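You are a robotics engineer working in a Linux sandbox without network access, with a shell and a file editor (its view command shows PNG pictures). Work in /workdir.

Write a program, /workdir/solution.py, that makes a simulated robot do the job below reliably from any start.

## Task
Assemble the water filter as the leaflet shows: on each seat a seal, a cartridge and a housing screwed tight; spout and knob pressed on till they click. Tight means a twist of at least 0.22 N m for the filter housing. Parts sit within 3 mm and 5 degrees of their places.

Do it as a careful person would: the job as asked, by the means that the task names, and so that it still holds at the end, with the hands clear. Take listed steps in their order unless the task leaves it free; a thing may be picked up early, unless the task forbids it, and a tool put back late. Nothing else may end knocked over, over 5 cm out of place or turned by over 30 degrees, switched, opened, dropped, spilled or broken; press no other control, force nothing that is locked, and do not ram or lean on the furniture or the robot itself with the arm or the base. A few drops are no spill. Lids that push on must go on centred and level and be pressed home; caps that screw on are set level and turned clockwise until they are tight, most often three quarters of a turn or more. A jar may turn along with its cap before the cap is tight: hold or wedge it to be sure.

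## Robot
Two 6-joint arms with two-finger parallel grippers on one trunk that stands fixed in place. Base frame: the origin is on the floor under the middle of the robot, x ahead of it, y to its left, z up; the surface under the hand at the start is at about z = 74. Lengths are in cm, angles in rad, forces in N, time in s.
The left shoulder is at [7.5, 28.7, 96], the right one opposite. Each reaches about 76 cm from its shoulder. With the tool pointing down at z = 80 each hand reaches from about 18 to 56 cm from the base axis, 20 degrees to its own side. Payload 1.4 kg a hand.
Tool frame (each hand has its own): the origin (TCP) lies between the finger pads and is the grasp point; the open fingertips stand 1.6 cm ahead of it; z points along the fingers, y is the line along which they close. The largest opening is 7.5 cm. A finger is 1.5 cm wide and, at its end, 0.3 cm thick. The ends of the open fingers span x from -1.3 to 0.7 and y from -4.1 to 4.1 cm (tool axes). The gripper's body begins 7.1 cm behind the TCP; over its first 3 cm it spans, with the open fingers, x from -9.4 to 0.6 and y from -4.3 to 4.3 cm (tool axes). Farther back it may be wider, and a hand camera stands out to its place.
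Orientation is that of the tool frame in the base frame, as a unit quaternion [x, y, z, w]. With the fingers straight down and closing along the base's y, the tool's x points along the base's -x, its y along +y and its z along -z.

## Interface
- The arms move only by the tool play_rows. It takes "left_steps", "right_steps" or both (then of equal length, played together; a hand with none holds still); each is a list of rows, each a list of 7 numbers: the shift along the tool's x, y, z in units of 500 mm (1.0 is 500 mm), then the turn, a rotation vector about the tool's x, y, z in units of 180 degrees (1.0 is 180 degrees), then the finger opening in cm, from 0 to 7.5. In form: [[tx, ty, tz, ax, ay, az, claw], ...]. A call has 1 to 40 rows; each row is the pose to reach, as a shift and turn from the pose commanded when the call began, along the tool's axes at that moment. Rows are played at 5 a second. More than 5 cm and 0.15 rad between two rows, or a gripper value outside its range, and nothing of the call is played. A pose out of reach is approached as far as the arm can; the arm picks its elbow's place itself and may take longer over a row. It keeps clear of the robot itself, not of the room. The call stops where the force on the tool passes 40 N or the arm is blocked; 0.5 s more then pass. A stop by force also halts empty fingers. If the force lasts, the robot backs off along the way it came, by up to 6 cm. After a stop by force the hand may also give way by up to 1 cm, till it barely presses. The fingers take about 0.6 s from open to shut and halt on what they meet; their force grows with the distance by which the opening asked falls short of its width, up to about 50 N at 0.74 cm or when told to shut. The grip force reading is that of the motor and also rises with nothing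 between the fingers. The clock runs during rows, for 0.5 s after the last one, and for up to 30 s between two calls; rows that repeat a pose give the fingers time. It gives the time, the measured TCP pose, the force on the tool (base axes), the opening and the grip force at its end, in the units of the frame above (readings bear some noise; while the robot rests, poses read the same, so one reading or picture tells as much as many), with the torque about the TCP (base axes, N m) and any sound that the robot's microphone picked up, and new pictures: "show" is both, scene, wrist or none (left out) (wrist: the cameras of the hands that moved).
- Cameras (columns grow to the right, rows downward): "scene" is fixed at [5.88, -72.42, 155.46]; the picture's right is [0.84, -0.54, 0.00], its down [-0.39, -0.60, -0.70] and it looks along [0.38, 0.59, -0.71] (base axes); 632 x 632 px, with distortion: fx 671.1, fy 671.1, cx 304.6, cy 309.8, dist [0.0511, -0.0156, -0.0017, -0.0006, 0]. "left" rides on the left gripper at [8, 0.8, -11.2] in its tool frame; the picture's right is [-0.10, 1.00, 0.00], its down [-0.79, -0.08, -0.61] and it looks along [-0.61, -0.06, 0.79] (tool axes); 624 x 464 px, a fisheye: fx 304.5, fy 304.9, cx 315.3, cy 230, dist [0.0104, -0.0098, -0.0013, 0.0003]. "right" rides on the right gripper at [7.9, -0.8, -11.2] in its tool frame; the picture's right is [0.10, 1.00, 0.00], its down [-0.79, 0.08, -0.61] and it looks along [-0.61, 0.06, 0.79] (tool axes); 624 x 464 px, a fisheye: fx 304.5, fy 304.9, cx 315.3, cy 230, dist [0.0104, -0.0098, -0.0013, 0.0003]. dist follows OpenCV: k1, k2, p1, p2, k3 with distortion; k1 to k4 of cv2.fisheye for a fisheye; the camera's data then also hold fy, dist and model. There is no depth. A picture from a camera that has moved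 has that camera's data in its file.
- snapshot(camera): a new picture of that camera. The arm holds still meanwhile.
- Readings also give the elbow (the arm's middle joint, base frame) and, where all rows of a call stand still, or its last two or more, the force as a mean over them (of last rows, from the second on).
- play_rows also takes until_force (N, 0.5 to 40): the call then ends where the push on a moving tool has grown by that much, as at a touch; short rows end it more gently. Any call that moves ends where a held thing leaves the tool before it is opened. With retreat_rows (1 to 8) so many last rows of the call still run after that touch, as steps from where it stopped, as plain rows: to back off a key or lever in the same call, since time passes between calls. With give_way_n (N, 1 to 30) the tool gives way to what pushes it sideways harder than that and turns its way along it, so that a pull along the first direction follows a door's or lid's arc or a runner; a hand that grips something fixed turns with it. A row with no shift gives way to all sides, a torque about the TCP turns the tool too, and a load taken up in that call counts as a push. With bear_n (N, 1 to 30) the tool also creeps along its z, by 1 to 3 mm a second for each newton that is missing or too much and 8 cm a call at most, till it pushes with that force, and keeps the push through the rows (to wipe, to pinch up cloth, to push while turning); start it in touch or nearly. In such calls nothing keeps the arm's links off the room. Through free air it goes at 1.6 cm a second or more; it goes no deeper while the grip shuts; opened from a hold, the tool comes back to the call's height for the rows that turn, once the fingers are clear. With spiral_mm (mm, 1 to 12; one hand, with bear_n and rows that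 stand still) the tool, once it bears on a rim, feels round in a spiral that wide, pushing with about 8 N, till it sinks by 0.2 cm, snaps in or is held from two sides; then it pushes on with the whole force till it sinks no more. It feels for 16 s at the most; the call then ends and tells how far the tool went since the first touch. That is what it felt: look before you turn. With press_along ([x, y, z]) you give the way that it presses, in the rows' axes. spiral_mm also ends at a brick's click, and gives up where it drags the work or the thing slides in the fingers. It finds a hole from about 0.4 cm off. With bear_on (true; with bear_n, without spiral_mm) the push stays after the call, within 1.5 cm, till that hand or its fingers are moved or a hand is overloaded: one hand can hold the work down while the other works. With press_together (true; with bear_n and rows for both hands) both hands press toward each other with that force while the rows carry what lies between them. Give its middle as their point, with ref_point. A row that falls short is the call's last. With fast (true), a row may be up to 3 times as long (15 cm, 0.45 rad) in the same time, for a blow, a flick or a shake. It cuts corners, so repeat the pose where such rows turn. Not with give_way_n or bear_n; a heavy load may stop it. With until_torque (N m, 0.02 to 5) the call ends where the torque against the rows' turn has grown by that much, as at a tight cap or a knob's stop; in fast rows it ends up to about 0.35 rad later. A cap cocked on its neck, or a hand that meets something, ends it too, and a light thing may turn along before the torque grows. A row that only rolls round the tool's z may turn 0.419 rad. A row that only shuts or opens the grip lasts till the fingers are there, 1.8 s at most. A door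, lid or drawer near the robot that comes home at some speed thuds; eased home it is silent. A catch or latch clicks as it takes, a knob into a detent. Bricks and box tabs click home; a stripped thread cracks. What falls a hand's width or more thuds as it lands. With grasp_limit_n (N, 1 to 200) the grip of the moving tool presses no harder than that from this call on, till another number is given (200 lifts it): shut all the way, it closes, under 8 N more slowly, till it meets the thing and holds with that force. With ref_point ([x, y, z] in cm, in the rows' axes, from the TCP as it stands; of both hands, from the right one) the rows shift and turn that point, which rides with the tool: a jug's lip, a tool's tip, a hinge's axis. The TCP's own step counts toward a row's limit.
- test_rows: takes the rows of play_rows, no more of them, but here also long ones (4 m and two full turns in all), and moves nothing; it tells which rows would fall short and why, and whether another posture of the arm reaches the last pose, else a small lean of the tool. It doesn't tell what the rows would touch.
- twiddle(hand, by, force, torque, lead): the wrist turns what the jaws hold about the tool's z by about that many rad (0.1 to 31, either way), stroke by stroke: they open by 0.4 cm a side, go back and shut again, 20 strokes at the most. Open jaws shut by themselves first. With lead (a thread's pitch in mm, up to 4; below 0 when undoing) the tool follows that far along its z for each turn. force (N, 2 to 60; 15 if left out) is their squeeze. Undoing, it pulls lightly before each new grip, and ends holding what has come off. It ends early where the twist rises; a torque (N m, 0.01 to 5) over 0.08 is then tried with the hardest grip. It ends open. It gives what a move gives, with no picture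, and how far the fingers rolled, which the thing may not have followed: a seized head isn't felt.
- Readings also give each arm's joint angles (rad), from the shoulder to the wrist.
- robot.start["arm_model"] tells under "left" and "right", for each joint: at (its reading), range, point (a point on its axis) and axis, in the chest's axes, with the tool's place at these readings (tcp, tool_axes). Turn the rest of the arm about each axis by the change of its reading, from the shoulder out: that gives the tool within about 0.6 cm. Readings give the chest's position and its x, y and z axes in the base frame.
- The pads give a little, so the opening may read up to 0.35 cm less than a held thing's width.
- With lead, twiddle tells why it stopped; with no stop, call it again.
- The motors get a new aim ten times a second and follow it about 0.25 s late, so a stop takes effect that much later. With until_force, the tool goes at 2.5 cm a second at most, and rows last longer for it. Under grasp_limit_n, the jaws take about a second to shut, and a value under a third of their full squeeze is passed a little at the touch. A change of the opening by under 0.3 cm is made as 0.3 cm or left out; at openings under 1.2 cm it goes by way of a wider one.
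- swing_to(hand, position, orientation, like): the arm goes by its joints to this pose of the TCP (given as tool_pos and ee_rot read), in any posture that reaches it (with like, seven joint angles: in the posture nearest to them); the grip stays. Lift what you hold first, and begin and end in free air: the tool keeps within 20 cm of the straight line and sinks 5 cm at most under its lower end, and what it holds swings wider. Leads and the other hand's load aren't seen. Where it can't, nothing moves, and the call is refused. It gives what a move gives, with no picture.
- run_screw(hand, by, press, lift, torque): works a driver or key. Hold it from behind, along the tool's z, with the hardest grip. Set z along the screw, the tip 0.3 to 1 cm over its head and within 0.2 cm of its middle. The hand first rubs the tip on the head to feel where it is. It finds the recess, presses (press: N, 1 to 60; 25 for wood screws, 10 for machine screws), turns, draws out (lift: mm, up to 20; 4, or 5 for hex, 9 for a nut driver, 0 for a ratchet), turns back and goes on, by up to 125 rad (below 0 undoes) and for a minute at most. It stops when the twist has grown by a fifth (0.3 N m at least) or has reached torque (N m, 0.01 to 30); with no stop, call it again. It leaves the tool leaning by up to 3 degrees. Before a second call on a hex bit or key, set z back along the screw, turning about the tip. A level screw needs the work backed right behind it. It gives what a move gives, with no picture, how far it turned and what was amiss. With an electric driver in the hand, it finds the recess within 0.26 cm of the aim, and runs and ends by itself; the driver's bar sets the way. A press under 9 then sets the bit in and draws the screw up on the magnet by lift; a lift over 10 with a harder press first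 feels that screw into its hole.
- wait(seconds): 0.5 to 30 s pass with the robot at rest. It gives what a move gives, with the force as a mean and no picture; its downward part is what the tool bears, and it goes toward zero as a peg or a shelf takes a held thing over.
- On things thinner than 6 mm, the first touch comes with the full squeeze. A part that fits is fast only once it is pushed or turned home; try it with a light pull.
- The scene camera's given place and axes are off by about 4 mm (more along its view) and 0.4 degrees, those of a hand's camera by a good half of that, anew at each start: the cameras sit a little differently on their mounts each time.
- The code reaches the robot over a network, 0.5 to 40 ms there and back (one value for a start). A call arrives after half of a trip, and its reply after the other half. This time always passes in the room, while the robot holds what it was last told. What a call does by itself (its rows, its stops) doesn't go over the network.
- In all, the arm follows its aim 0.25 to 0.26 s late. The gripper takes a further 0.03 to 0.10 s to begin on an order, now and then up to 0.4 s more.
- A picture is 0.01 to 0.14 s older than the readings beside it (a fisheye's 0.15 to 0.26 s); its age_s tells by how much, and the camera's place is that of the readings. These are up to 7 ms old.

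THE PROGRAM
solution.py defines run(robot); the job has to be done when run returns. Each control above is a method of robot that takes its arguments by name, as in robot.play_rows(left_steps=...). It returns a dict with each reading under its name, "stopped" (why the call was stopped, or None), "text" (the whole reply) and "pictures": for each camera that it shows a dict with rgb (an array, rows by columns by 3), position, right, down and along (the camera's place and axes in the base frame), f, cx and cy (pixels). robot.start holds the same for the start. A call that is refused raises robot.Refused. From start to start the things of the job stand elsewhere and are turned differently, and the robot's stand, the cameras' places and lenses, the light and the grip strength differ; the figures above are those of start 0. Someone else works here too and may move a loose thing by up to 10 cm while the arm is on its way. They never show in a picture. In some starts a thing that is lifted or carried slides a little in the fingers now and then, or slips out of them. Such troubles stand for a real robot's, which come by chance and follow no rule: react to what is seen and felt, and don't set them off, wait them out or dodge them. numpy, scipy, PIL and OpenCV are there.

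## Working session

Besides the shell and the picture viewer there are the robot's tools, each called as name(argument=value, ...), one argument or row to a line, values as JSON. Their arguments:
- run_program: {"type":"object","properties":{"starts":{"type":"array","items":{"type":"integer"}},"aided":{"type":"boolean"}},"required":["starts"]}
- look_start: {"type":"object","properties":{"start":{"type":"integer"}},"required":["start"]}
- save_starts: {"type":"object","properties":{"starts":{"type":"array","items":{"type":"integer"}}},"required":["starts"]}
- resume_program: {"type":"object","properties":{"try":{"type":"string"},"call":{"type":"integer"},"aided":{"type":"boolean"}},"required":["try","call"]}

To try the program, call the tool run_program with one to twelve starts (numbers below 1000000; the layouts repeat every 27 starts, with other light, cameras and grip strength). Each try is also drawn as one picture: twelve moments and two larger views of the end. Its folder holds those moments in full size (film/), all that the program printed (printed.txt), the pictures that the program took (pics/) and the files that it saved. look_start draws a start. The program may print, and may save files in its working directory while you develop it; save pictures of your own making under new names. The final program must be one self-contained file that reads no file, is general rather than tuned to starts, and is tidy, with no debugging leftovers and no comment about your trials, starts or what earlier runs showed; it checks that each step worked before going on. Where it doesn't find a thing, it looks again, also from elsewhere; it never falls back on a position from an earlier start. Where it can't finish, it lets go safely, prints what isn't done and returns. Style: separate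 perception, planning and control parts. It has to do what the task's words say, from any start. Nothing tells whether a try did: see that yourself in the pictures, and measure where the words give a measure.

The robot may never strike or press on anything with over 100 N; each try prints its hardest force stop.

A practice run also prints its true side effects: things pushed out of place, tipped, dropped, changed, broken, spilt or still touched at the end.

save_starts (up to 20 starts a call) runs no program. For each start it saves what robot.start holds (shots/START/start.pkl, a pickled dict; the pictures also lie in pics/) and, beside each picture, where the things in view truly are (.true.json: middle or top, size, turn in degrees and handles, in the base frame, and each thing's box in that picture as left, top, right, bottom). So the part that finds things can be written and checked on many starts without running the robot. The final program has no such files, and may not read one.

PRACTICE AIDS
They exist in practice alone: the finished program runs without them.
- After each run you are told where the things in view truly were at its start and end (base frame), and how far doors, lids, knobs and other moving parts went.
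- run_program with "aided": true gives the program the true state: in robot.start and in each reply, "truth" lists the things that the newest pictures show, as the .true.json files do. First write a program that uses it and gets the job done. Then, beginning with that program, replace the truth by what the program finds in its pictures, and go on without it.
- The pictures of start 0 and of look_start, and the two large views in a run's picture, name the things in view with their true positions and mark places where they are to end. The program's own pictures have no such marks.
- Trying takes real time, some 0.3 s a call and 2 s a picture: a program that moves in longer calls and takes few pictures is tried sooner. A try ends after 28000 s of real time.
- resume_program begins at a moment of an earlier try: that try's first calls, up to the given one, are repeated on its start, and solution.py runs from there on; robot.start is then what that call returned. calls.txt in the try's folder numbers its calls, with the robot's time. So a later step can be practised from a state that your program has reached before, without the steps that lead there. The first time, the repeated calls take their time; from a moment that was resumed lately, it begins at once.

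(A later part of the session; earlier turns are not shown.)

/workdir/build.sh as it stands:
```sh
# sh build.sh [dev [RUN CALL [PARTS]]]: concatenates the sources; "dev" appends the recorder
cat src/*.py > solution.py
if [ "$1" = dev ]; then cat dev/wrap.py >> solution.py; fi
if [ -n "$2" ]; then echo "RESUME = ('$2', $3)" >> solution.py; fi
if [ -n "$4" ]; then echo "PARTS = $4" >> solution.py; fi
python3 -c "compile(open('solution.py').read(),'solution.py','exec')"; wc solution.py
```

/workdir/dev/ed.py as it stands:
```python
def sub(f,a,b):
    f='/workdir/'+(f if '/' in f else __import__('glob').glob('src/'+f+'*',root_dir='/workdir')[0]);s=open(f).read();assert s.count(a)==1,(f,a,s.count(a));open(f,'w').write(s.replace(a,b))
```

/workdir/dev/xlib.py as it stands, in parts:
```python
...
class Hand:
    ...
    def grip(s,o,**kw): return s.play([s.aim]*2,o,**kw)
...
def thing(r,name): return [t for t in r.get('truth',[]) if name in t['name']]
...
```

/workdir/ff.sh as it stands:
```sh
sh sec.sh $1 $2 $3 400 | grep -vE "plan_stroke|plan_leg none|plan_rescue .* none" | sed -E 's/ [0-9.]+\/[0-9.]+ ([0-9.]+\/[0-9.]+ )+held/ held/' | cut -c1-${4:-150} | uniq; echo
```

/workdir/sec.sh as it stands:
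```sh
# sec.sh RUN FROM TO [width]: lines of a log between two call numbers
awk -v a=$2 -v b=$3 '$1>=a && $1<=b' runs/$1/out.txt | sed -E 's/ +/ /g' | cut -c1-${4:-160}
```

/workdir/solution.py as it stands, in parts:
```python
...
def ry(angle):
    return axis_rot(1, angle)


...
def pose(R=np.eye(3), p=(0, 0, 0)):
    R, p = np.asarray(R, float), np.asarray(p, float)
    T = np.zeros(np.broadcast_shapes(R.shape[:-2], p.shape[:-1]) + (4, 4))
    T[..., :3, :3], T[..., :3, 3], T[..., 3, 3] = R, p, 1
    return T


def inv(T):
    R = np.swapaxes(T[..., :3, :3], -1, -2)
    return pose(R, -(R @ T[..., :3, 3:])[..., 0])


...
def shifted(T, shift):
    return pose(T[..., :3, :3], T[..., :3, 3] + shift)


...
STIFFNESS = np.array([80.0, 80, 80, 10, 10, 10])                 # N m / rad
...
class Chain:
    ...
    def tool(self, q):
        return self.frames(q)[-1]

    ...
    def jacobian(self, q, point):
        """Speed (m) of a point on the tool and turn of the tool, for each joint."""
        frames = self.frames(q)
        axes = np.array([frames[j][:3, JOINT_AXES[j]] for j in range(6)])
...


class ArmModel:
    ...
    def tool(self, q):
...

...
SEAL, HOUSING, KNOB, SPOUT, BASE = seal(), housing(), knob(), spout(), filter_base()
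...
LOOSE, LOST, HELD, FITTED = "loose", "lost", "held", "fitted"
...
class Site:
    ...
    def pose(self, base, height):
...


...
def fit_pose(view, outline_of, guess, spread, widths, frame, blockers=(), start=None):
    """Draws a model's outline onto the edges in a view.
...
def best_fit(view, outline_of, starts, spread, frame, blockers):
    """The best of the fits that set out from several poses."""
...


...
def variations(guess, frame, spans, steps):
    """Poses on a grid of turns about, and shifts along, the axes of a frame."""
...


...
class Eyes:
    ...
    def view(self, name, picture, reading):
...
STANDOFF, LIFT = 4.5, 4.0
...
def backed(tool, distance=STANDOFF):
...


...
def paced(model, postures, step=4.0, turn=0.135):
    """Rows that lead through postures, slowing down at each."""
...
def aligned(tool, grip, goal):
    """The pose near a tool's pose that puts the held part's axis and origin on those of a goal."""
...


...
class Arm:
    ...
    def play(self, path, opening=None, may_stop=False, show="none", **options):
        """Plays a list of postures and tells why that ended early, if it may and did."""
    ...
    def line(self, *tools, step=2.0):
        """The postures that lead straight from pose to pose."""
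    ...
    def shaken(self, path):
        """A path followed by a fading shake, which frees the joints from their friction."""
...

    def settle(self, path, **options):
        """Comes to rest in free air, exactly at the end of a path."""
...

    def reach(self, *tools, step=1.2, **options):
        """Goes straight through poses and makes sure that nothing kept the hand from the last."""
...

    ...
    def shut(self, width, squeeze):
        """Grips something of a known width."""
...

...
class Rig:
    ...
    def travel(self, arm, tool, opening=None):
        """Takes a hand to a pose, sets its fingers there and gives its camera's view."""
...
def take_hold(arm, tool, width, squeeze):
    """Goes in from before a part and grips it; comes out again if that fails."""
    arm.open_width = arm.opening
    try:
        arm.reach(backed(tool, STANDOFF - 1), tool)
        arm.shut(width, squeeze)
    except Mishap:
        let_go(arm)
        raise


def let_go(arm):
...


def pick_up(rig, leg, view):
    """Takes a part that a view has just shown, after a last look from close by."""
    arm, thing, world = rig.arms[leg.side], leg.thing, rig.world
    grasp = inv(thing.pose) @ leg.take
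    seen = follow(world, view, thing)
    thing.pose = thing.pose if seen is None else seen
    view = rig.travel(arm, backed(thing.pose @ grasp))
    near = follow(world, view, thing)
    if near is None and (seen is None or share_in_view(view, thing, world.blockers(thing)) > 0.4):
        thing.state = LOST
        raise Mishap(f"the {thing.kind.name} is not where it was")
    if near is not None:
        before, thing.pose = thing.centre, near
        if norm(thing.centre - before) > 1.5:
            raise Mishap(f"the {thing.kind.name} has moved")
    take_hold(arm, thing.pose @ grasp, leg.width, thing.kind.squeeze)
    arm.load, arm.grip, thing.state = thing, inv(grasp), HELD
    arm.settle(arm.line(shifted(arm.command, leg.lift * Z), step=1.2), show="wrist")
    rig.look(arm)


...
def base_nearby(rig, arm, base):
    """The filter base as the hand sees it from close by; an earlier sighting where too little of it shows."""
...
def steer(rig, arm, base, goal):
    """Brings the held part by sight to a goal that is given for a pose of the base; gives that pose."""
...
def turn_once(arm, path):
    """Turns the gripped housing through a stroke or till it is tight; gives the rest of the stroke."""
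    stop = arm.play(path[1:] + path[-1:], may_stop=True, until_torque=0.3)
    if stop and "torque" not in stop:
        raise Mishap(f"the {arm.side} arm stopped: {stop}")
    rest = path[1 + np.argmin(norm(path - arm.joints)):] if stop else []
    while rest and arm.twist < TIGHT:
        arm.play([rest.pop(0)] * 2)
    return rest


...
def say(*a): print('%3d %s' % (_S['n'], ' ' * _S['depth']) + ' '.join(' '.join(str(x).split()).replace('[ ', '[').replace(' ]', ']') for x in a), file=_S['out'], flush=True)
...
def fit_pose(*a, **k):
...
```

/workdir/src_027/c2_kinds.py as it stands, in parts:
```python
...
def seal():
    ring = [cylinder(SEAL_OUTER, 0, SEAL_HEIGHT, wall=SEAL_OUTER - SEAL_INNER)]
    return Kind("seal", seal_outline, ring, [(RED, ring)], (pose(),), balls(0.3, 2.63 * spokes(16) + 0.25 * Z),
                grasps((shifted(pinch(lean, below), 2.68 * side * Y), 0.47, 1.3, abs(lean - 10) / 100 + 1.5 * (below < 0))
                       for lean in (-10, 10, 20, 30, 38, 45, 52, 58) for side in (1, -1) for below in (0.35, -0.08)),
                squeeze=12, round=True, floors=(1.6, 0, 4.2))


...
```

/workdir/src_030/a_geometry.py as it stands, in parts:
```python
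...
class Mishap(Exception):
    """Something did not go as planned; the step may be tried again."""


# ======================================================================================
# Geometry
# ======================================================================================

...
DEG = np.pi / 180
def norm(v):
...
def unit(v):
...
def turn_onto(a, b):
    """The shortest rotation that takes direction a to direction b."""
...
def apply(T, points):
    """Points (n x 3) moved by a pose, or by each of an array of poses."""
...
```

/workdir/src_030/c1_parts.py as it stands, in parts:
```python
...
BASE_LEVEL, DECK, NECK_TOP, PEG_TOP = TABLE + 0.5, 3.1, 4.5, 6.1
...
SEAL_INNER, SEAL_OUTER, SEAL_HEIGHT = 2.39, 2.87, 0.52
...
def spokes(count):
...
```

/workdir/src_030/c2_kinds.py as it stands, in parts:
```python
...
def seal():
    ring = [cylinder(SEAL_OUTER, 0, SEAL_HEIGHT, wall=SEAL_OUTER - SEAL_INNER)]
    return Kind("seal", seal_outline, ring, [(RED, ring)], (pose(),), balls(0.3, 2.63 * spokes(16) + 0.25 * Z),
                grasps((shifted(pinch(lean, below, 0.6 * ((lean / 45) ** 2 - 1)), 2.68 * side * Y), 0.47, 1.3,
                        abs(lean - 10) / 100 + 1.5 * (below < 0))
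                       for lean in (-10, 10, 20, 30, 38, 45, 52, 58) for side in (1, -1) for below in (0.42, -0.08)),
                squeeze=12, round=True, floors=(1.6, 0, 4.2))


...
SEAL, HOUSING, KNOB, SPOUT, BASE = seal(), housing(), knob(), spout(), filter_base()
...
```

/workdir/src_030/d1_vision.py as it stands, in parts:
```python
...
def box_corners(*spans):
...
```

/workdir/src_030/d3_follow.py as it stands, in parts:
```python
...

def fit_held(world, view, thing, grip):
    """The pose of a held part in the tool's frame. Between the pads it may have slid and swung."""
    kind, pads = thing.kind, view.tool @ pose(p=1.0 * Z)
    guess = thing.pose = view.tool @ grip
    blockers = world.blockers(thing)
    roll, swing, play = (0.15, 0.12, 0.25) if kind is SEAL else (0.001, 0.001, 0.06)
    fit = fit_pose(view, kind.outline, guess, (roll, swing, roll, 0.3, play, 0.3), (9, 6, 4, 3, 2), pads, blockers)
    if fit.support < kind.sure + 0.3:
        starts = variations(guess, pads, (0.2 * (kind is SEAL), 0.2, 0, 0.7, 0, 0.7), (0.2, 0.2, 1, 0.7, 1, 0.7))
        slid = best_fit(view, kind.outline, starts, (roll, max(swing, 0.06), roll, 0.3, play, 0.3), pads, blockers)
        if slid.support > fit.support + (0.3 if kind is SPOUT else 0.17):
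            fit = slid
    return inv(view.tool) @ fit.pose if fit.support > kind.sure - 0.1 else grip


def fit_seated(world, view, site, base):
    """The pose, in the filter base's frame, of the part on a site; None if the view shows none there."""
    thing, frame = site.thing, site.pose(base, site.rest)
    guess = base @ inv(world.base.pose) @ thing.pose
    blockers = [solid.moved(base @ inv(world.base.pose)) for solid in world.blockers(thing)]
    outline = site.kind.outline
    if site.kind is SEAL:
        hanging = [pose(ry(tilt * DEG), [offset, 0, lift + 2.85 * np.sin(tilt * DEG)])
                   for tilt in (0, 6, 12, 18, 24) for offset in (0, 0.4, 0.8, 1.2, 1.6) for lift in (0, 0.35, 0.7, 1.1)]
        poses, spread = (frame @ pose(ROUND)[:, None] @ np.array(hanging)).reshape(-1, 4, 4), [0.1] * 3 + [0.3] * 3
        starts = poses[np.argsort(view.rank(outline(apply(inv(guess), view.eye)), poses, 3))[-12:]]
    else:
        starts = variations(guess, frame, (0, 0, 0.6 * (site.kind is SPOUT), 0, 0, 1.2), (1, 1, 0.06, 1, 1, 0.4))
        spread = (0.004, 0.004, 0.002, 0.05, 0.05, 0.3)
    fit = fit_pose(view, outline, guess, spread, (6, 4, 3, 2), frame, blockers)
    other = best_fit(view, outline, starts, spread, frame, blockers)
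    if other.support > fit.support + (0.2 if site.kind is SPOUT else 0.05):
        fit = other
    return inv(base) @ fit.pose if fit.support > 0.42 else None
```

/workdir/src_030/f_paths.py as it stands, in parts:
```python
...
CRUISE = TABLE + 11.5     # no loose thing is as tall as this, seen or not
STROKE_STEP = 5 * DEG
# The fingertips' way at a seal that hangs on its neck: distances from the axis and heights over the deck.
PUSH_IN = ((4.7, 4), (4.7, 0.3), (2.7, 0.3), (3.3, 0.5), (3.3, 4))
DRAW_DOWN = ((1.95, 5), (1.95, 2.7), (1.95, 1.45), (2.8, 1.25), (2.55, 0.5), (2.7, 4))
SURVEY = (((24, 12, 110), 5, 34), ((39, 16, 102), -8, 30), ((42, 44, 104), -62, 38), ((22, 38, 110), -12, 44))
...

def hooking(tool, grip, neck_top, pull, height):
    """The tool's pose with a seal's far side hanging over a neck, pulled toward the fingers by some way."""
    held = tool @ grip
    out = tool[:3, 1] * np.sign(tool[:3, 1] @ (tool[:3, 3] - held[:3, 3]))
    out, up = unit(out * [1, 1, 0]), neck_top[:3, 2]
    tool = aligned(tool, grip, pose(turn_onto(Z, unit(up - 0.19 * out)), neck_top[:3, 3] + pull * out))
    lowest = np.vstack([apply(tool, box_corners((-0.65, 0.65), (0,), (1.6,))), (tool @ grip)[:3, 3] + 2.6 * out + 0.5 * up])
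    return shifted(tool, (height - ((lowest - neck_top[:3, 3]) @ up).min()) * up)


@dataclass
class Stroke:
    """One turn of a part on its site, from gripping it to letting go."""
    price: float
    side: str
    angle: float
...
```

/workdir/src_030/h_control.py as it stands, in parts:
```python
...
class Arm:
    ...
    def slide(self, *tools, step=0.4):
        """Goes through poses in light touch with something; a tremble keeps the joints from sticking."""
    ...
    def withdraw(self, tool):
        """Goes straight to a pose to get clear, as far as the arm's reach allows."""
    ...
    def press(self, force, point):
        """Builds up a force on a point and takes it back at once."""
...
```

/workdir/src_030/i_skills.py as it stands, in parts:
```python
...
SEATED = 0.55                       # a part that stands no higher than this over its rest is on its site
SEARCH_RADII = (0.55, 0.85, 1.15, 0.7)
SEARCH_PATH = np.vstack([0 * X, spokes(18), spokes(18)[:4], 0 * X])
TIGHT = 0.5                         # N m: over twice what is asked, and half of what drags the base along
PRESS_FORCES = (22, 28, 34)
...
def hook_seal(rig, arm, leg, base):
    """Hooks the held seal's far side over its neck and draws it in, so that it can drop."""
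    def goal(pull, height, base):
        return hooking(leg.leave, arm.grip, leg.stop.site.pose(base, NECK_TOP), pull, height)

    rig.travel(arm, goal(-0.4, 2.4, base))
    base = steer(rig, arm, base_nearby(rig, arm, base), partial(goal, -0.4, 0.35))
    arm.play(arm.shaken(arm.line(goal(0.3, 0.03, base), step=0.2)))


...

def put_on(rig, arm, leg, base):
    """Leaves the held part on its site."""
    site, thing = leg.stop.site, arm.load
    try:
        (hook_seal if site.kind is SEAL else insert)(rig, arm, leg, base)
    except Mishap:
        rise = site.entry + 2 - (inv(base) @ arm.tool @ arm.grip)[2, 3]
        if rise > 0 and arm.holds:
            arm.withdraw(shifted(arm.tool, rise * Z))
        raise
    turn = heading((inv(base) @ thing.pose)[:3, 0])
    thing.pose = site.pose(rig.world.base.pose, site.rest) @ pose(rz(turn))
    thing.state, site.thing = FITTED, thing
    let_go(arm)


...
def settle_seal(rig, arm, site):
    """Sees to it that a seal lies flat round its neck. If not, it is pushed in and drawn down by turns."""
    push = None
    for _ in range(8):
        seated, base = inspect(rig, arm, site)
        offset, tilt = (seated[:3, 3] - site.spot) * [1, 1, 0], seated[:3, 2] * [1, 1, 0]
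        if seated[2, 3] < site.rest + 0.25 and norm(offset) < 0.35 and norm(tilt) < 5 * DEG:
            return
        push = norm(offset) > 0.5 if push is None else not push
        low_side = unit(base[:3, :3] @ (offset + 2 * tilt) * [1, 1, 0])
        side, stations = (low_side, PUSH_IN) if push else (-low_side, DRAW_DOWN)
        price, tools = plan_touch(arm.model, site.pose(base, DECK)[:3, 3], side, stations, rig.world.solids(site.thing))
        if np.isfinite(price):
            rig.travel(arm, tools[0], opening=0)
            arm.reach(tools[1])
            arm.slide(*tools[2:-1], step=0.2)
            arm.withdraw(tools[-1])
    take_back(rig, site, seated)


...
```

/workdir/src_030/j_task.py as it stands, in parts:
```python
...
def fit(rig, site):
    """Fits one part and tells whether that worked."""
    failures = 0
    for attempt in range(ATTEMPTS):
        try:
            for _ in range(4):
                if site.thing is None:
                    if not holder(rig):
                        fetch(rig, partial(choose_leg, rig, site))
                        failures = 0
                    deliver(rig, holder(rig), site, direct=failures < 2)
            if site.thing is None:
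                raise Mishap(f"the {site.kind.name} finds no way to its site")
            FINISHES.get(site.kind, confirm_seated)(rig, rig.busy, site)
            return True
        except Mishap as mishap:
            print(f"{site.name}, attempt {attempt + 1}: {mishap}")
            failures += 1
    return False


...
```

```bash
cd /workdir && cat > /tmp/e1.py <<'E'
exec(open('/workdir/dev/ed.py').read())
sub('i_','''        arm.play([rest.pop(0)] * 2)''','''        arm.play(paced(arm.model, [arm.aim, rest.pop(0)]))''')
sub('i_','''    take_hold(arm, thing.pose @ grasp, leg.width, thing.kind.squeeze)
    arm.load, arm.grip, thing.state = thing, inv(grasp), HELD
''','''    grip = take_hold(arm, thing.pose @ grasp, leg.width, thing.kind.squeeze) @ inv(grasp)
    arm.load, arm.grip, thing.state = thing, grip, HELD
''')
sub('i_','''    """Goes in from before a part and grips it; comes out again if that fails."""
    arm.open_width = arm.opening
    try:
        arm.reach(backed(tool, STANDOFF - 1), tool)
        arm.shut(width, squeeze)
    except Mishap:
        let_go(arm)
        raise
''','''    """Goes in from before a part and grips it, or comes out again; gives the shift of the part along the pads."""
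    arm.open_width = arm.opening
    try:
        arm.reach(backed(tool, STANDOFF - 1), tool)
        short = (inv(arm.tool) @ tool)[:3, 3]
        arm.shut(width, squeeze)
    except Mishap:
        let_go(arm)
        raise
    return pose(p=short * [1, 0, 1])
''')
s=open('/workdir/src/d3_follow.py').read()
a=s.index('def fit_held');b=s.index('def fit_seated')
s=s[:a]+'''def fit_held(world, view, thing, grip):
    """The pose of a held part in the tool's frame. Between the pads it may have slid and swung."""
    kind, pads = thing.kind, view.tool @ pose(p=1.0 * Z)
    guess = thing.pose = view.tool @ grip
    if kind is SEAL:
        spread, searches = (0.15, 0.12, 0.15, 0.3, 0.25, 0.3), (((0.2, 0.2, 0, 0.7, 0, 0.7), 0.17),)
    elif kind in (KNOB, SPOUT):      # too little of these shows to tell more than a slide along their length
        along = grip[:3, 2] if kind is KNOB else np.cross(Y, grip[:3, 1])
        pads = pads @ pose(ry(np.arctan2(along[0], along[2])))
        spread, searches = (0.001, 0.001, 0.001, 0.003, 0.06, 0.2), ()
    else:
        spread = (0.001, 0.001, 0.001, 0.3, 0.06, 0.3)
        searches = ((0, 0, 0, 0.7, 0, 0.7), 0.12), ((0, 0.2, 0, 0.7, 0, 0.7), 0.3)
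    blockers = world.blockers(thing)
    fit = fit_pose(view, kind.outline, guess, spread, (9, 6, 4, 3, 2), pads, blockers)
    for spans, margin in searches:
        if fit.support < kind.sure + 0.3:
            starts = variations(guess, pads, spans, (0.2, 0.2, 1, 0.7, 1, 0.7))
            slid = best_fit(view, kind.outline, starts, np.maximum(spread, 0.3 * np.array(spans)), pads, blockers)
            fit = slid if slid.support > fit.support + margin else fit
    return inv(view.tool) @ fit.pose if fit.support > kind.sure - 0.1 else grip


'''+s[b:]
open('/workdir/src/d3_follow.py','w').write(s)
E
python3 /tmp/e1.py
cat > dev/x19.py <<'E'

# experiment: map the capture region of single pecks
def insert(rig, arm, leg, base):
    site = leg.stop.site
    def goal(height, base): return aligned(leg.leave, arm.grip, site.pose(base, height))
    def offset(): return (arm.tool @ arm.grip - site.pose(base, 0))[:3, 3] @ base[:3, :3]
    rig.travel(arm, goal(site.entry + 1.5, base))
    base = base_nearby(rig, arm, base)
    base = steer(rig, arm, base, partial(goal, site.entry + 0.5))
    q = arm.joints; J = arm.model.nominal.jacobian(q, arm.model.nominal.tool(q)[:3, 3] + (arm.tool @ arm.grip - arm.tool)[:3, 3])[:3]
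    say('C', (100 * J / STIFFNESS @ J.T).round(2).tolist(), 'tool z', arm.tool[:3, 2])
    for sx in (-0.9, -0.6, -0.3, 0, 0.3, 0.6, 0.9):
        row = []
        for sy in (-0.6, -0.3, 0, 0.3, 0.6):
            shift = np.array([sx, sy, 0])
            arm.settle(arm.line(shifted(arm.tool, (site.entry + 0.5 - offset()[2]) * Z), shifted(goal(site.entry + 0.45, base), shift), step=0.6))
            hs = []
            for _ in range(6):
                before = offset()[2]
                arm.play(arm.shaken(arm.line(shifted(goal(max(before - 0.6, site.rest - 0.4), base), shift), step=0.3)))
                hs.append(offset()[2])
                if offset()[2] > before - 0.25: break
            row.append('%s%.2f(%.2f,%.2f)%d' % ('*' if hs[-1] < site.rest + 0.5 else '_', hs[-1], *offset()[:2], len(hs)))
        say(sx, *row)
    raise Enough
E
sh build.sh dev 030_start29 266 && cat dev/x19.py >> solution.py; sh ff.sh 030_start29 266 330 | head -30
```

```text
  2637  16290 126589 solution.py
266 sight_base [-0.1 0.36 0.04] 0.4 0.99/0.63 0.99/0.50 
266 fit_seated [-0.02 -0.01 3.52] tilt [0. -0.] yaw 0 0.57/1.00 0.62/1.00 0.64/1.00 | T [6.1 -0.1 3.65] tilt 0 yaw -112 
266 ===== knob t853 cpu29
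266 plan_leg right 0.7 [61.55 1.76 74.74] lean37 o4.6 -> site lean38 
268 pick_up t859
268 follow knob [0.13 0.25 -0.19] 1.00/1.00 
269 follow knob [-0.27 -0.04 0.15] 0.92/1.00 
271 shut w2.71 of 2.68 
272 fit_held [-0.1 -0.02 0.16] 0.0 0.94/0.62 w2.71 
272 plan_leg right 0.0 [61.67 2.08 78.91] lean38 o4.6 -> site lean38 
273 fit_held [-0.09 -0.02 0.06] 0.0 1.00/0.62 w2.71 
273 sight_base [0.03 -0. 0.17] 0.5 held at [15.01 -8.19 11.54] tilt [-2. 7.] | T [15. -8.3 11.65] tilt 8 yaw 52 
273 put_on t876
274 fit_held [0.01 -0.03 -0.02] 0.0 0.97/0.62 w2.71 
274 fit_held [0.01 -0.01 -0.03] 0.0 0.97/0.63 w2.71 
274 sight_base [-0.06 0.05 -0.04] 0.1 0.97/0.52 held at [13.66 -3.26 6.21] tilt [-0. 0.] | T [13.6 -3.5 6.25] tilt 1 yaw 50 
275 fit_held [0.03 0. -0.03] 0.0 0.91/0.62 w2.71 
275 sight_base [-0.08 0.1 -0.03] 0.2 0.95/0.50 held at [13.68 -3.09 5.42] tilt [-0. -0.] | T [13.6 -3.2 5.45] tilt 0 yaw 50 
277 slide 24 lag [0.94 0.12 0.58] F [1.5 1.1 1.6] 
278 let_go lag [0.81 0.3 0.67]
280 -- press_home t896
281 sight_base [-0.16 0.1 -0.1] 0.2 1.00/0.33 1.00/0.25 
281 fit_seated NONE 0.13/1.00 0.12/1.00 0.15/1.00 | T [13. -1.2 3.75] tilt 42 yaw 47 
282 sight_base [0.03 0.02 0.11] 0.5 0.93/0.67 0.94/0.50 
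282 fit_seated NONE 0.19/1.00 0.12/1.00 0.12/1.00 | T [13. -1.2 3.75] tilt 42 yaw 47 
283 sight_base [-0.03 0.16 -0.14] 0.7 0.94/0.72 0.90/0.54 
283 fit_seated NONE 0.06/1.00 0.10/1.00 0.10/1.00 | T [13. -1.2 3.75] tilt 42 yaw 47 
283 search knob
284 sight_base [0.09 0.12 -0.01] 0.4 0.85/0.58 0.98/0.69 0.85/0.58 
285 sight_base [0.06 0.09 0.19] 0.5 0.96/0.78 0.95/0.61 
```

resume_program(
  try="030_start29",
  call=266,
  aided=true,
)

```text
start 29: the program ran to its end; ended at 1213 s after 132 calls; force stops 0; side effects: wf knob is still touched; picture: runs/031_start29/film.png
truly, at the start (base frame, cm): water filter base middle [43.6, -2.8, 77.3], turned -90.0 degrees; sealing ring middle [32.6, 11.0, 75.8], turned -95.0 degrees; white sediment cartridge middle [44.6, 21.3, 77.8], turned 50.0 degrees; sealing ring middle [31.9, 2.5, 75.8], turned -95.0 degrees; black carbon cartridge middle [40.2, 32.5, 77.8], turned 33.0 degrees; sealing ring middle [31.2, -6.0, 75.8], turned -95.0 degrees; orange mineral cartridge middle [45.5, 42.3, 77.8], turned -100.0 degrees; filter housing middle [35.1, -31.0, 76.8], turned -91.0 degrees; filter housing middle [25.4, -22.3, 76.8], turned 103.0 degrees; filter housing middle [61.5, -34.0, 76.8], turned 68.0 degrees; swivel spout middle [62.0, -10.0, 75.5], turned 69.0 degrees; tap knob middle [62.0, 2.2, 74.9], turned -19.0 degrees; seal rest middle [31.9, 2.5, 74.8], turned -95.0 degrees; spout holder middle [51.5, -34.0, 75.5], turned -90.0 degrees
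truly, at the end (base frame, cm): water filter base middle [43.6, -2.8, 77.3], turned -90.0 degrees; sealing ring middle [43.7, 7.7, 77.8], turned -4.0 degrees; white sediment cartridge middle [43.6, 7.6, 82.9], turned 37.0 degrees; sealing ring middle [43.5, -9.9, 77.8], turned -63.0 degrees; black carbon cartridge middle [43.6, -1.1, 82.9], turned -72.0 degrees; sealing ring middle [43.7, -1.1, 77.8], turned -177.0 degrees; orange mineral cartridge middle [43.6, -9.9, 82.9], turned 168.0 degrees; filter housing middle [43.6, -1.1, 83.1], turned 154.0 degrees; filter housing middle [43.6, 7.7, 83.1], turned 141.0 degrees; filter housing middle [43.5, -9.9, 83.1], turned 159.0 degrees; swivel spout middle [62.0, -10.0, 75.5], turned 69.0 degrees; tap knob middle [41.8, -16.6, 79.8], turned -39.0 degrees; spout holder middle [51.5, -34.0, 75.5], turned -90.0 degrees; seal rest middle [31.8, 2.5, 74.8], turned -95.0 degrees; leaflet middle [77.6, 5.5, 87.3], turned -85.0 degrees
```

```bash
cd /workdir && sh sec.sh 031_start29 266 999 260 | tail -14
```

```text
274 fit_held [-0.02 -0.04 -0.03] 0.0 0.85/0.65 w2.67 
274 fit_held [0. -0.01 0.] 0.0 0.85/0.65 w2.67 
274 sight_base [-0.11 0.08 -0.1] 0.1 0.96/0.52 held at [13.66 -3. 6.39] tilt [-0. -0.] | T [13.6 -3. 6.35] tilt 1 yaw 52 
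275 fit_held [0.01 0.01 0.01] 0.0 0.85/0.65 w2.67 
275 sight_base [0.04 -0.02 0.01] 0.1 0.96/0.51 held at [13.52 -3.18 5.28] tilt [0. 0.] | T [13.5 -3.2 5.25] tilt 1 yaw 50 
275 C [[0.74, 0.09, 0.49], [0.09, 0.59, 0.19], [0.49, 0.19, 0.44]] tool z [0.59 0.15 -0.79]
290 -0.9 _4.85(0.37,-0.29)2 _4.77(0.10,-0.31)2 _4.84(-0.29,-0.34)2 _4.82(-0.59,-0.34)2 _4.83(-0.88,-0.40)2
311 -0.6 _4.82(0.41,-0.00)2 *3.77(0.10,-0.11)5 *3.80(0.02,-0.14)5 _4.82(-0.55,-0.05)2 _4.79(-0.89,-0.10)2
330 -0.3 _4.80(0.33,0.15)2 *3.72(0.04,-0.04)4 *3.73(-0.02,-0.06)4 _4.79(-0.50,0.27)2 _4.78(-0.80,0.21)2
347 0 _4.79(0.34,0.52)2 _4.76(0.08,0.63)2 *3.72(-0.02,-0.05)4 _4.74(-0.42,0.23)2 _4.73(-0.76,0.35)2
362 0.3 _4.74(0.46,0.63)2 _4.69(0.03,0.66)2 _4.49(-0.05,0.33)2 _4.62(-0.48,0.70)2 _4.59(-0.99,0.68)2
378 0.6 _4.60(0.49,1.08)2 _4.57(0.15,1.01)2 _4.51(-0.20,1.04)2 _4.53(-0.46,0.97)2 _4.39(-0.84,1.13)3
398 0.9 *4.32(0.29,1.51)3 *4.29(-0.05,1.42)3 *4.24(-0.28,1.20)3 *4.10(-0.52,1.42)3 *4.09(-0.76,1.40)3
398 end t1213 cpu3
```

```bash
cd /workdir && cat > /tmp/e2.py <<'E'
exec(open('/workdir/dev/ed.py').read())
s=open('/workdir/src/i_skills.py').read()
a=s.index('def insert(');b=s.index('def put_on(')
s=s[:a]+'''def hover(leg, grip, height, base):
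    """The tool's pose that holds a part upright over its site."""
    return aligned(leg.leave, grip, leg.stop.site.pose(base, height))


def held_offset(arm, site, base):
    """Where the held part is: its way off the site's axis, and its height over the site's rest."""
    offset = (arm.tool @ arm.grip - site.pose(base, site.rest))[:3, 3]
    height = offset @ base[:3, 2]
    return offset - height * base[:3, 2], height


def slip_over_peg(rig, arm, leg, base):
    """Lowers the held part in short steps as far as it follows; if it meets the peg's top, tries a little aside."""
    site = leg.stop.site
    outward = unit((leg.leave[:3, 3] - arm.model.true.origin) * [1, 1, 0])
    for aside in PECKS @ [outward, np.cross(Z, outward)]:
        base = steer(rig, arm, base, lambda base: shifted(hover(leg, arm.grip, site.entry + 0.45, base), aside))
        start, height, before = arm.command, held_offset(arm, site, base)[1], np.inf
        top = height
        while before - height > 0.25:
            arm.play(arm.shaken(arm.line(shifted(start, (max(height - 0.6, -0.4) - top) * base[:3, 2]), step=0.3)))
            before, (off_axis, height) = height, held_offset(arm, site, base)
        if height < SEATED and norm(off_axis) < 1:
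            return
        arm.withdraw(shifted(arm.tool, (top - height) * base[:3, 2]))
    raise BadGrip(f"the {site.kind.name} does not go on")


def set_on_neck(rig, arm, leg, base):
    """Lowers the held housing over its cartridge, and circles it on the neck so that it drops into the thread."""
    site = leg.stop.site
    arm.reach(*[hover(leg, arm.grip, site.entry + height, base) for height in (0.5, -1.5)])
    base = steer(rig, arm, base, lambda base: hover(leg, arm.grip, site.rest + 1.1, base))
    seat = hover(leg, arm.grip, site.rest - 0.3, base)
    arm.play(arm.shaken(arm.line(seat, step=0.4)))
    for radius in (0.55, 0.85):
        pressed = shifted(seat, (held_offset(arm, site, base)[1] - 0.3) * base[:3, 2])
        arm.slide(*shifted(pressed, radius * CIRCLE))
        arm.play(arm.shaken(arm.line(shifted(seat, held_offset(arm, site, base)[0]), step=0.4)))
        if held_offset(arm, site, base)[1] < SEATED:
            return
    raise BadGrip("the housing does not go on")


'''+s[b:]
open('/workdir/src/i_skills.py','w').write(s)
sub('i_','''SEARCH_RADII = (0.55, 0.85, 1.15, 0.7)
SEARCH_PATH = np.vstack([0 * X, spokes(18), spokes(18)[:4], 0 * X])
''','''CIRCLE = np.vstack([0 * X, spokes(18), spokes(18)[:4], 0 * X])
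# Aims for finding a peg, outward from the shoulder and sideways. On a peg's top the soft arm skids outward.
PECKS = np.array([(-0.2, 0), (-0.25, 0.38), (-0.25, -0.38), (0.25, 0), (-0.75, 0), (-0.75, 0.4), (-0.75, -0.4),
                  (0.25, 0.4), (0.25, -0.4), (-0.25, 0.75), (-0.25, -0.75)])
''')
sub('i_','''    def goal(pull, height, base):
        return hooking(leg.leave, arm.grip, leg.stop.site.pose(base, NECK_TOP), pull, height)

    rig.travel(arm, goal(-0.4, 2.4, base))
''','''    def goal(pull, height, base):
        return hooking(leg.leave, arm.grip, leg.stop.site.pose(base, NECK_TOP), pull, height)

    rig.travel(arm, goal(-0.4, 2.4, base))
''')
sub('i_','''        (hook_seal if site.kind is SEAL else insert)(rig, arm, leg, base)
''','''        if site.kind is SEAL:
            hook_seal(rig, arm, leg, base)
        else:
            rig.travel(arm, hover(leg, arm.grip, site.entry + 1.5, base))
            (set_on_neck if site.kind is HOUSING else slip_over_peg)(rig, arm, leg, base_nearby(rig, arm, base))
''')
sub('a_','''    """Something did not go as planned; the step may be tried again."""
''','''    """Something did not go as planned; the step may be tried again."""


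class BadGrip(Mishap):
    """The part has to be set down and taken anew before the step is tried again."""
''')
sub('j_','''            failures += 1
''','''            failures += 2 if isinstance(mishap, BadGrip) else 1
''')
E
python3 /tmp/e2.py; sh build.sh dev; sh ff.sh 030_start35 30 140 | cut -c1-170 | head -90
```

```text
  2663  16515 128261 solution.py
 30 fit_held [-0.11 0.11 0.12] 1.9 1.00/0.67 w0.48 
 30 plan_leg left 0.1 [45. 5.4 79.67] lean31 o1.3 -> site lean32 
 31 fit_held [-0.06 -0.02 0.11] 0.4 0.97/0.67 w0.48 
 31 sight_base [0.07 0.04 -0.02] 0.5 held at [3.71 6.76 12.84] tilt [-20. 6.] | T [3.73 6.85 13.04] tilt 21 yaw 153 
 31 put_on t108
 32 fit_held [-0.03 -0.04 0.03] 0.6 0.97/0.66 w0.48 
 32 fit_held [-0.02 -0.02 0.04] 0.2 0.97/0.66 w0.48 
 32 sight_base [-0.02 -0.03 -0.03] 0.1 0.91/0.74 held at [5.72 0.21 6.62] tilt [-8. 6.] | T [5.89 0.38 6.84] tilt 11 yaw 155 
 33 fit_held [0.05 0.04 -0.04] 0.7 0.94/0.58 w0.48 
 33 sight_base [0.01 0.03 -0.03] 0.1 0.88/0.78 held at [5.85 0.14 4.49] tilt [-9. 6.] | T [6. 0.29 4.64] tilt 11 yaw 155 
 34 let_go lag [-0.03 -0.21 0.39]
 36 -- settle_seal t119
 37 sight_base [0.05 -0.01 0.02] 0.7 0.90/0.96 0.95/0.90 
 37 fit_seated [-0.11 -0.12 2.92] tilt [1. 1.] yaw -104 0.94/0.53 0.94/0.53 0.94/0.53 | T [6.02 -0.01 3.04] tilt 0 yaw 155 
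 37 ===== seal on seat 1 t122 cpu12
 37 plan_leg right 0.5 [43.41 -3. 75.68] lean29 o1.3 -> site lean31 
 37 plan_leg right 0.5 [41.95 -10.93 75.75] lean29 o1.3 -> site lean31 
 40 sight_base [0.26 0.07 0.13] 0.4 0.81/0.50 0.94/0.41 
 40 pick_up t131
 40 follow seal [0.23 0.16 0.06] 1.00/1.00 
 41 follow seal [-0.07 0.11 0.04] 0.96/0.97 
 43 shut w0.48 of 0.47 
 44 fit_held [-0.14 0.06 0.02] 1.7 0.94/0.72 w0.51 
 44 plan_leg right 0.1 [41.98 -10.6 79.87] lean29 o1.3 -> site lean31 
 45 fit_held [-0.01 -0. 0.01] 0.2 1.00/0.72 w0.51 
 45 sight_base [0.01 0.1 -0.07] 0.2 held at [-18.43 1.47 13.34] tilt [-15. -13.] | T [-18.54 1.38 13.24] tilt 20 yaw 135 
 45 put_on t147
 46 fit_held [-0.02 -0.01 0.03] 0.2 1.00/0.72 w0.51 
 46 fit_held [-0. -0. 0.01] 0.0 1.00/0.72 w0.51 
 46 sight_base [-0.06 0.13 0.17] 0.1 0.94/0.66 held at [-11.95 -0.46 6.5] tilt [-8. -7.] | T [-12.09 -0.48 6.54] tilt 11 yaw 155 
 47 fit_held [0.02 0. -0.02] 0.2 0.95/0.68 w0.51 
 47 sight_base [0.02 0.01 -0.01] 0.1 0.91/0.60 held at [-11.8 -0.26 4.67] tilt [-8. -7.] | T [-11.9 -0.36 4.64] tilt 11 yaw 155 
 48 let_go lag [0.24 -0.21 0.25]
 50 -- settle_seal t159
 51 sight_base [0.06 0.14 0.02] 0.3 0.93/0.83 0.98/0.75 
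 51 fit_seated [0.06 0.02 3.04] tilt [-0. 0.] yaw -104 0.93/0.67 0.93/0.67 0.93/0.67 | T [-11.52 -0.03 3.04] tilt 0 yaw 153 
 51 ===== seal on seat 2 t162 cpu13
 51 plan_leg right 0.6 [43.41 -3. 75.68] lean37 o1.3 -> site lean39 
 52 sight_base [0.06 0.42 0.08] 0.7 0.98/0.78 0.95/0.75 
 52 pick_up t166
 52 follow seal [-0.08 0.61 0.21] 1.00/1.00 
 53 follow seal [-0.01 0. 0.07] 1.00/0.97 
 55 shut w0.44 of 0.47 
 56 fit_held [-0.09 -0.14 0.07] 3.5 0.97/0.69 w0.44 
 56 plan_leg right 0.1 [43.33 -2.28 79.95] lean37 o1.3 -> site lean40 
 57 fit_held [0. 0. 0.01] 0.1 0.95/0.69 w0.44 
 57 sight_base [0.04 0.04 0.17] 0.3 held at [-1.95 5.96 13.67] tilt [-1. -9.] | T [-2.11 5.84 13.64] tilt 9 yaw 98 
 57 put_on t183
 58 fit_held [-0.01 0. 0.01] 0.2 0.95/0.69 w0.44 
 58 fit_held [-0. 0. 0.] 0.0 0.97/0.69 w0.44 
 58 sight_base [-0.06 0.03 0.04] 0.1 0.88/0.63 held at [-2.48 -0.03 6.25] tilt [11. 3.] | T [-2.5 -0. 6.24] tilt 11 yaw 96 
 59 fit_held [0.01 -0.01 -0.02] 0.2 0.92/0.68 w0.44 
 59 sight_base [-0.03 0.03 -0.01] 0.0 0.88/0.62 held at [-2.27 0.14 5.02] tilt [10. 3.] | T [-2.31 0.11 5.04] tilt 10 yaw 95 
 60 fit_held [0.01 -0. -0.01] 0.1 0.96/0.65 w0.44 
 60 sight_base [0.02 -0.08 0.01] 0.1 0.88/0.61 held at [-2.25 0.16 4.72] tilt [10. 3.] | T [-2.31 0.11 4.74] tilt 10 yaw 96 
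 61 let_go lag [-0. 0.18 0.04]
 63 -- settle_seal t198
 64 sight_base [0.04 0.05 0.17] 0.4 0.88/0.97 0.94/0.79 
 64 fit_seated [0.18 -0.09 3.61] tilt [10. 12.] yaw -165 0.93/0.86 0.93/0.86 0.95/0.88 | T [-2.61 0.09 3.84] tilt 16 yaw 81 
 64 plan_touch draw 0.7 [0.46 -0.89 -0.] lean38 
 68 slide 3 lag [0.06 0.03 0.14] F [1.2 0.6 -0.1] 
 70 sight_base [-0. 0.15 0.14] 0.4 0.94/0.81 0.96/0.70 
 70 fit_seated [0.24 0.03 3.73] tilt [10. 11.] yaw 164 0.93/0.84 0.92/0.84 0.92/0.84 | T [-2.61 0.09 3.84] tilt 16 yaw 81 
 70 plan_touch push 0.6 [-0.54 0.84 0.] lean38 
 73 slide 2 lag [0.08 -0.01 0.05] F [-0.1 -0.4 -0.3] 
 75 sight_base [-0.03 0.22 0.21] 0.3 0.93/0.89 0.95/0.76 
 75 fit_seated [0.26 -0.05 3.62] tilt [10. 12.] yaw -165 0.95/0.86 0.93/0.86 0.95/0.85 | T [-2.61 0.09 3.84] tilt 16 yaw 81 
 75 plan_touch draw 0.9 [0.46 -0.89 -0.] lean45 
 78 slide 3 lag [0.21 0.03 0.29] F [-1.4 -0.9 0.4] 
 80 sight_base [-0.01 0.16 0.16] 0.4 0.92/0.90 0.95/0.76 
 80 fit_seated [0.25 -0.07 3.61] tilt [9. 11.] yaw -165 0.93/0.86 0.95/0.85 0.96/0.85 | T [-2.61 0.09 3.84] tilt 15 yaw 81 
 80 plan_touch push 0.6 [-0.44 0.9 0.] lean38 
 83 slide 2 lag [-0.04 0.05 0.06] F [0.1 0. -0.4] 
 85 sight_base [0.03 0.06 0.17] 0.4 0.93/0.89 0.96/0.76 
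 85 fit_seated [0.26 -0.08 3.6] tilt [9. 12.] yaw -165 0.95/0.86 0.96/0.85 0.96/0.85 | T [-2.61 0.09 3.84] tilt 15 yaw 81 
 85 plan_touch draw 0.7 [0.43 -0.9 -0.] lean38 
 88 slide 3 lag [0.17 -0.01 0.21] F [0.3 0. -0.1] 
 90 sight_base [-0.03 0.17 0.11] 0.4 0.95/0.80 0.96/0.70 
 90 fit_seated [0.23 0.03 3.72] tilt [10. 11.] yaw 120 0.91/0.84 0.91/0.84 0.93/0.83 | T [-2.61 0.09 3.84] tilt 15 yaw 81 
 90 plan_touch push 0.6 [-0.53 0.85 0.] lean38 
 93 slide 2 lag [0.14 0.01 0.03] F [-1.3 -1.5 0.6] 
 95 sight_base [0.09 -0.03 0.23] 0.5 0.93/0.91 0.97/0.76 
 95 fit_seated [0.25 -0.07 3.61] tilt [9. 11.] yaw -165 0.95/0.85 0.93/0.86 0.97/0.85 | T [-2.61 0.09 3.84] tilt 15 yaw 81 
 95 plan_touch draw 0.6 [0.44 -0.9 -0.] lean38 
 98 slide 3 lag [0.2 -0.06 0.5] F [0.5 0.4 0.5] 
100 sight_base [-0.03 0.15 0.18] 0.4 0.93/0.90 0.97/0.76 
100 fit_seated [0.22 -0.07 3.59] tilt [9. 11.] yaw -165 0.97/0.85 0.96/0.85 0.95/0.85 | T [-2.61 0.09 3.84] tilt 15 yaw 81 
100 plan_touch push 0.6 [-0.46 0.89 0.] lean38 
103 slide 2 lag [-0.13 -0.09 -0.33] F [2.2 0.5 0.1] 
104 MISHAP the seal sits badly
```

```bash
cd /workdir && cat > /tmp/e3.py <<'E'
exec(open('/workdir/dev/ed.py').read())
sub('i_','''        low_side = unit(base[:3, :3] @ (offset + 2 * tilt) * [1, 1, 0])
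''','''        low_side = unit(base[:3, :3] @ (tilt if norm(tilt) > 6 * DEG else offset) * [1, 1, 0])
''')
sub('i_','''            arm.slide(*tools[2:-1], step=0.2)
''','''            arm.slide(tools[2], step=0.2)
            if not push:
                arm.press(-7 * base[:3, 2], apply(arm.tool, 1.6 * Z))
            arm.slide(*tools[3:-1], step=0.2)
''')
sub('f_','''DRAW_DOWN = ((1.95, 5), (1.95, 2.7), (1.95, 1.45), (2.8, 1.25), (2.55, 0.5), (2.7, 4))''','''DRAW_DOWN = ((2.1, 5), (2.1, 2.7), (2.1, 1.7), (2.1, 1.45), (2.8, 1.25), (2.55, 0.5), (2.7, 4))''')
s=open('/workdir/src/f_paths.py').read()
a=s.index('def hooking(');b=s.index('@dataclass\nclass Stroke')
s=s[:a]+'''def hooking(tool, grip, neck_top, pull, height):
    """The tool's pose with a seal's far side hanging over a neck, pulled toward the fingers by some way.

    The fingertips stay at a height over the neck. The seal tilts no more than it must, or it would jam.
    """
    held = tool @ grip
    out = tool[:3, 1] * np.sign(tool[:3, 1] @ (tool[:3, 3] - held[:3, 3]))
    out, up = unit(out * [1, 1, 0]), neck_top[:3, 2]
    below = max(-apply(inv(grip), box_corners((-0.65, 0.65), (0,), (1.6,)))[:, 2].min(), 0)
    slope = (below + HOOK_DEPTH) / (2 * SEAL_INNER)
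    centre = neck_top[:3, 3] + pull * out + (height + below - slope * SEAL_INNER) * up
    return aligned(tool, grip, pose(turn_onto(Z, unit(up - slope * out)), centre))


'''+s[b:]
open('/workdir/src/f_paths.py','w').write(s)
sub('f_','''STROKE_STEP = 5 * DEG
''','''STROKE_STEP = 5 * DEG
HOOK_DEPTH = 0.33         # so far a seal's far side hangs below the top of its neck
''')
sub('i_','''    arm.play(arm.shaken(arm.line(goal(0.3, 0.03, base), step=0.2)))
''','''    arm.play(arm.shaken(arm.line(goal(-0.35, -0.05, base), step=0.2)))
    arm.play(arm.shaken(arm.line(goal(0.35, -0.05, base), step=0.2)))
''')
sub('c2_','for below in (0.42, -0.08))','for below in (0.35, -0.08))')
E
python3 /tmp/e3.py; sh build.sh dev 030_start35 63 1
```

```text
  2674  16583 128741 solution.py
```

resume_program(
  try="030_start35",
  call=63,
  aided=true,
)

```text
start 35: the program ran to its end; ended at 221 s after 9 calls; force stops 0; side effects: none; picture: runs/032_start35/film.png
truly, at the start (base frame, cm): water filter base middle [60.9, -1.4, 77.3], turned 86.0 degrees; sealing ring middle [44.6, 5.0, 75.8], turned -98.0 degrees; white sediment cartridge middle [63.8, 32.4, 77.8], turned -100.0 degrees; sealing ring middle [43.4, -3.4, 75.8], turned -98.0 degrees; black carbon cartridge middle [68.8, 24.2, 77.8], turned 56.0 degrees; sealing ring middle [42.0, -11.5, 75.8], turned -98.0 degrees; orange mineral cartridge middle [48.5, 28.1, 77.8], turned 30.0 degrees; filter housing middle [77.2, -15.7, 76.8], turned 170.0 degrees; filter housing middle [44.2, -49.1, 76.8], turned 135.0 degrees; filter housing middle [48.0, -39.4, 76.8], turned 156.0 degrees; swivel spout middle [43.6, -21.9, 75.9], turned 167.0 degrees; tap knob middle [55.7, 25.3, 74.9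], turned -71.0 degrees; seal rest middle [43.4, -3.4, 74.8], turned -98.0 degrees; spout holder middle [66.5, -34.0, 75.5], turned -90.0 degrees
truly, at the end (base frame, cm): water filter base middle [60.9, -1.4, 77.3], turned 86.0 degrees; sealing ring middle [61.4, 5.6, 77.8], turned -119.0 degrees; white sediment cartridge middle [63.8, 32.4, 77.8], turned -100.0 degrees; sealing ring middle [60.8, -3.1, 77.8], turned 149.0 degrees; black carbon cartridge middle [68.8, 24.2, 77.8], turned 56.0 degrees; sealing ring middle [60.2, -11.9, 77.8], turned -120.0 degrees; orange mineral cartridge middle [48.5, 28.1, 77.8], turned 30.0 degrees; filter housing middle [40.3, -66.5, 79.0], turned -126.0 degrees; filter housing middle [44.2, -49.1, 76.8], turned 135.0 degrees; filter housing middle [48.0, -39.4, 76.8], turned 156.0 degrees; swivel spout middle [43.6, -21.9, 75.8], turned 167.0 degrees; tap knob middle [55.7, 25.3, 74.9], turned -71.0 degrees; seal rest middle [43.4, -3.4, 74.8], turned -99.0 degrees; spout holder middle [66.5, -34.0, 75.5], turned -90.0 degrees; leaflet middle [94.9, -5.6, 87.3], turned -90.0 degrees
```

```bash
cd /workdir && sh ff.sh 032_start35 63 140 | cut -c1-170
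```

```text
 63 base [60.97 0.24 74.5] 86.6 [0, 0] lacks []
 63 bring_forward
 63 ===== seal on seat 2 t198 cpu1
 63 -- settle_seal t198
 64 sight_base [0.02 0.05 0.16] 0.4 0.88/0.97 0.95/0.79 
 64 fit_seated [0.18 -0.1 3.61] tilt [10. 12.] yaw -165 0.96/0.86 0.95/0.86 0.95/0.88 | T [-2.61 0.09 3.84] tilt 16 yaw 81 
 64 plan_touch draw 0.7 [0.73 -0.69 -0.] lean38 
 68 slide 1 lag [-0.05 0.03 0.22] F [-9.7 -2.9 0.] 
 69 press 7 N clicks 0 
 70 slide 3 lag [0.02 0.01 0.29] F [-2.5 -0.8 1.1] 
 72 sight_base [-0.02 0.21 0.14] 0.3 0.96/0.78 0.97/0.67 
 72 fit_seated [0.13 -0.03 3.03] tilt [0. 0.] yaw -164 0.93/0.67 0.90/0.68 0.92/0.68 | T [-2.7 -0.02 3.04] tilt 0 yaw 63 
 72 end t221 cpu2
```

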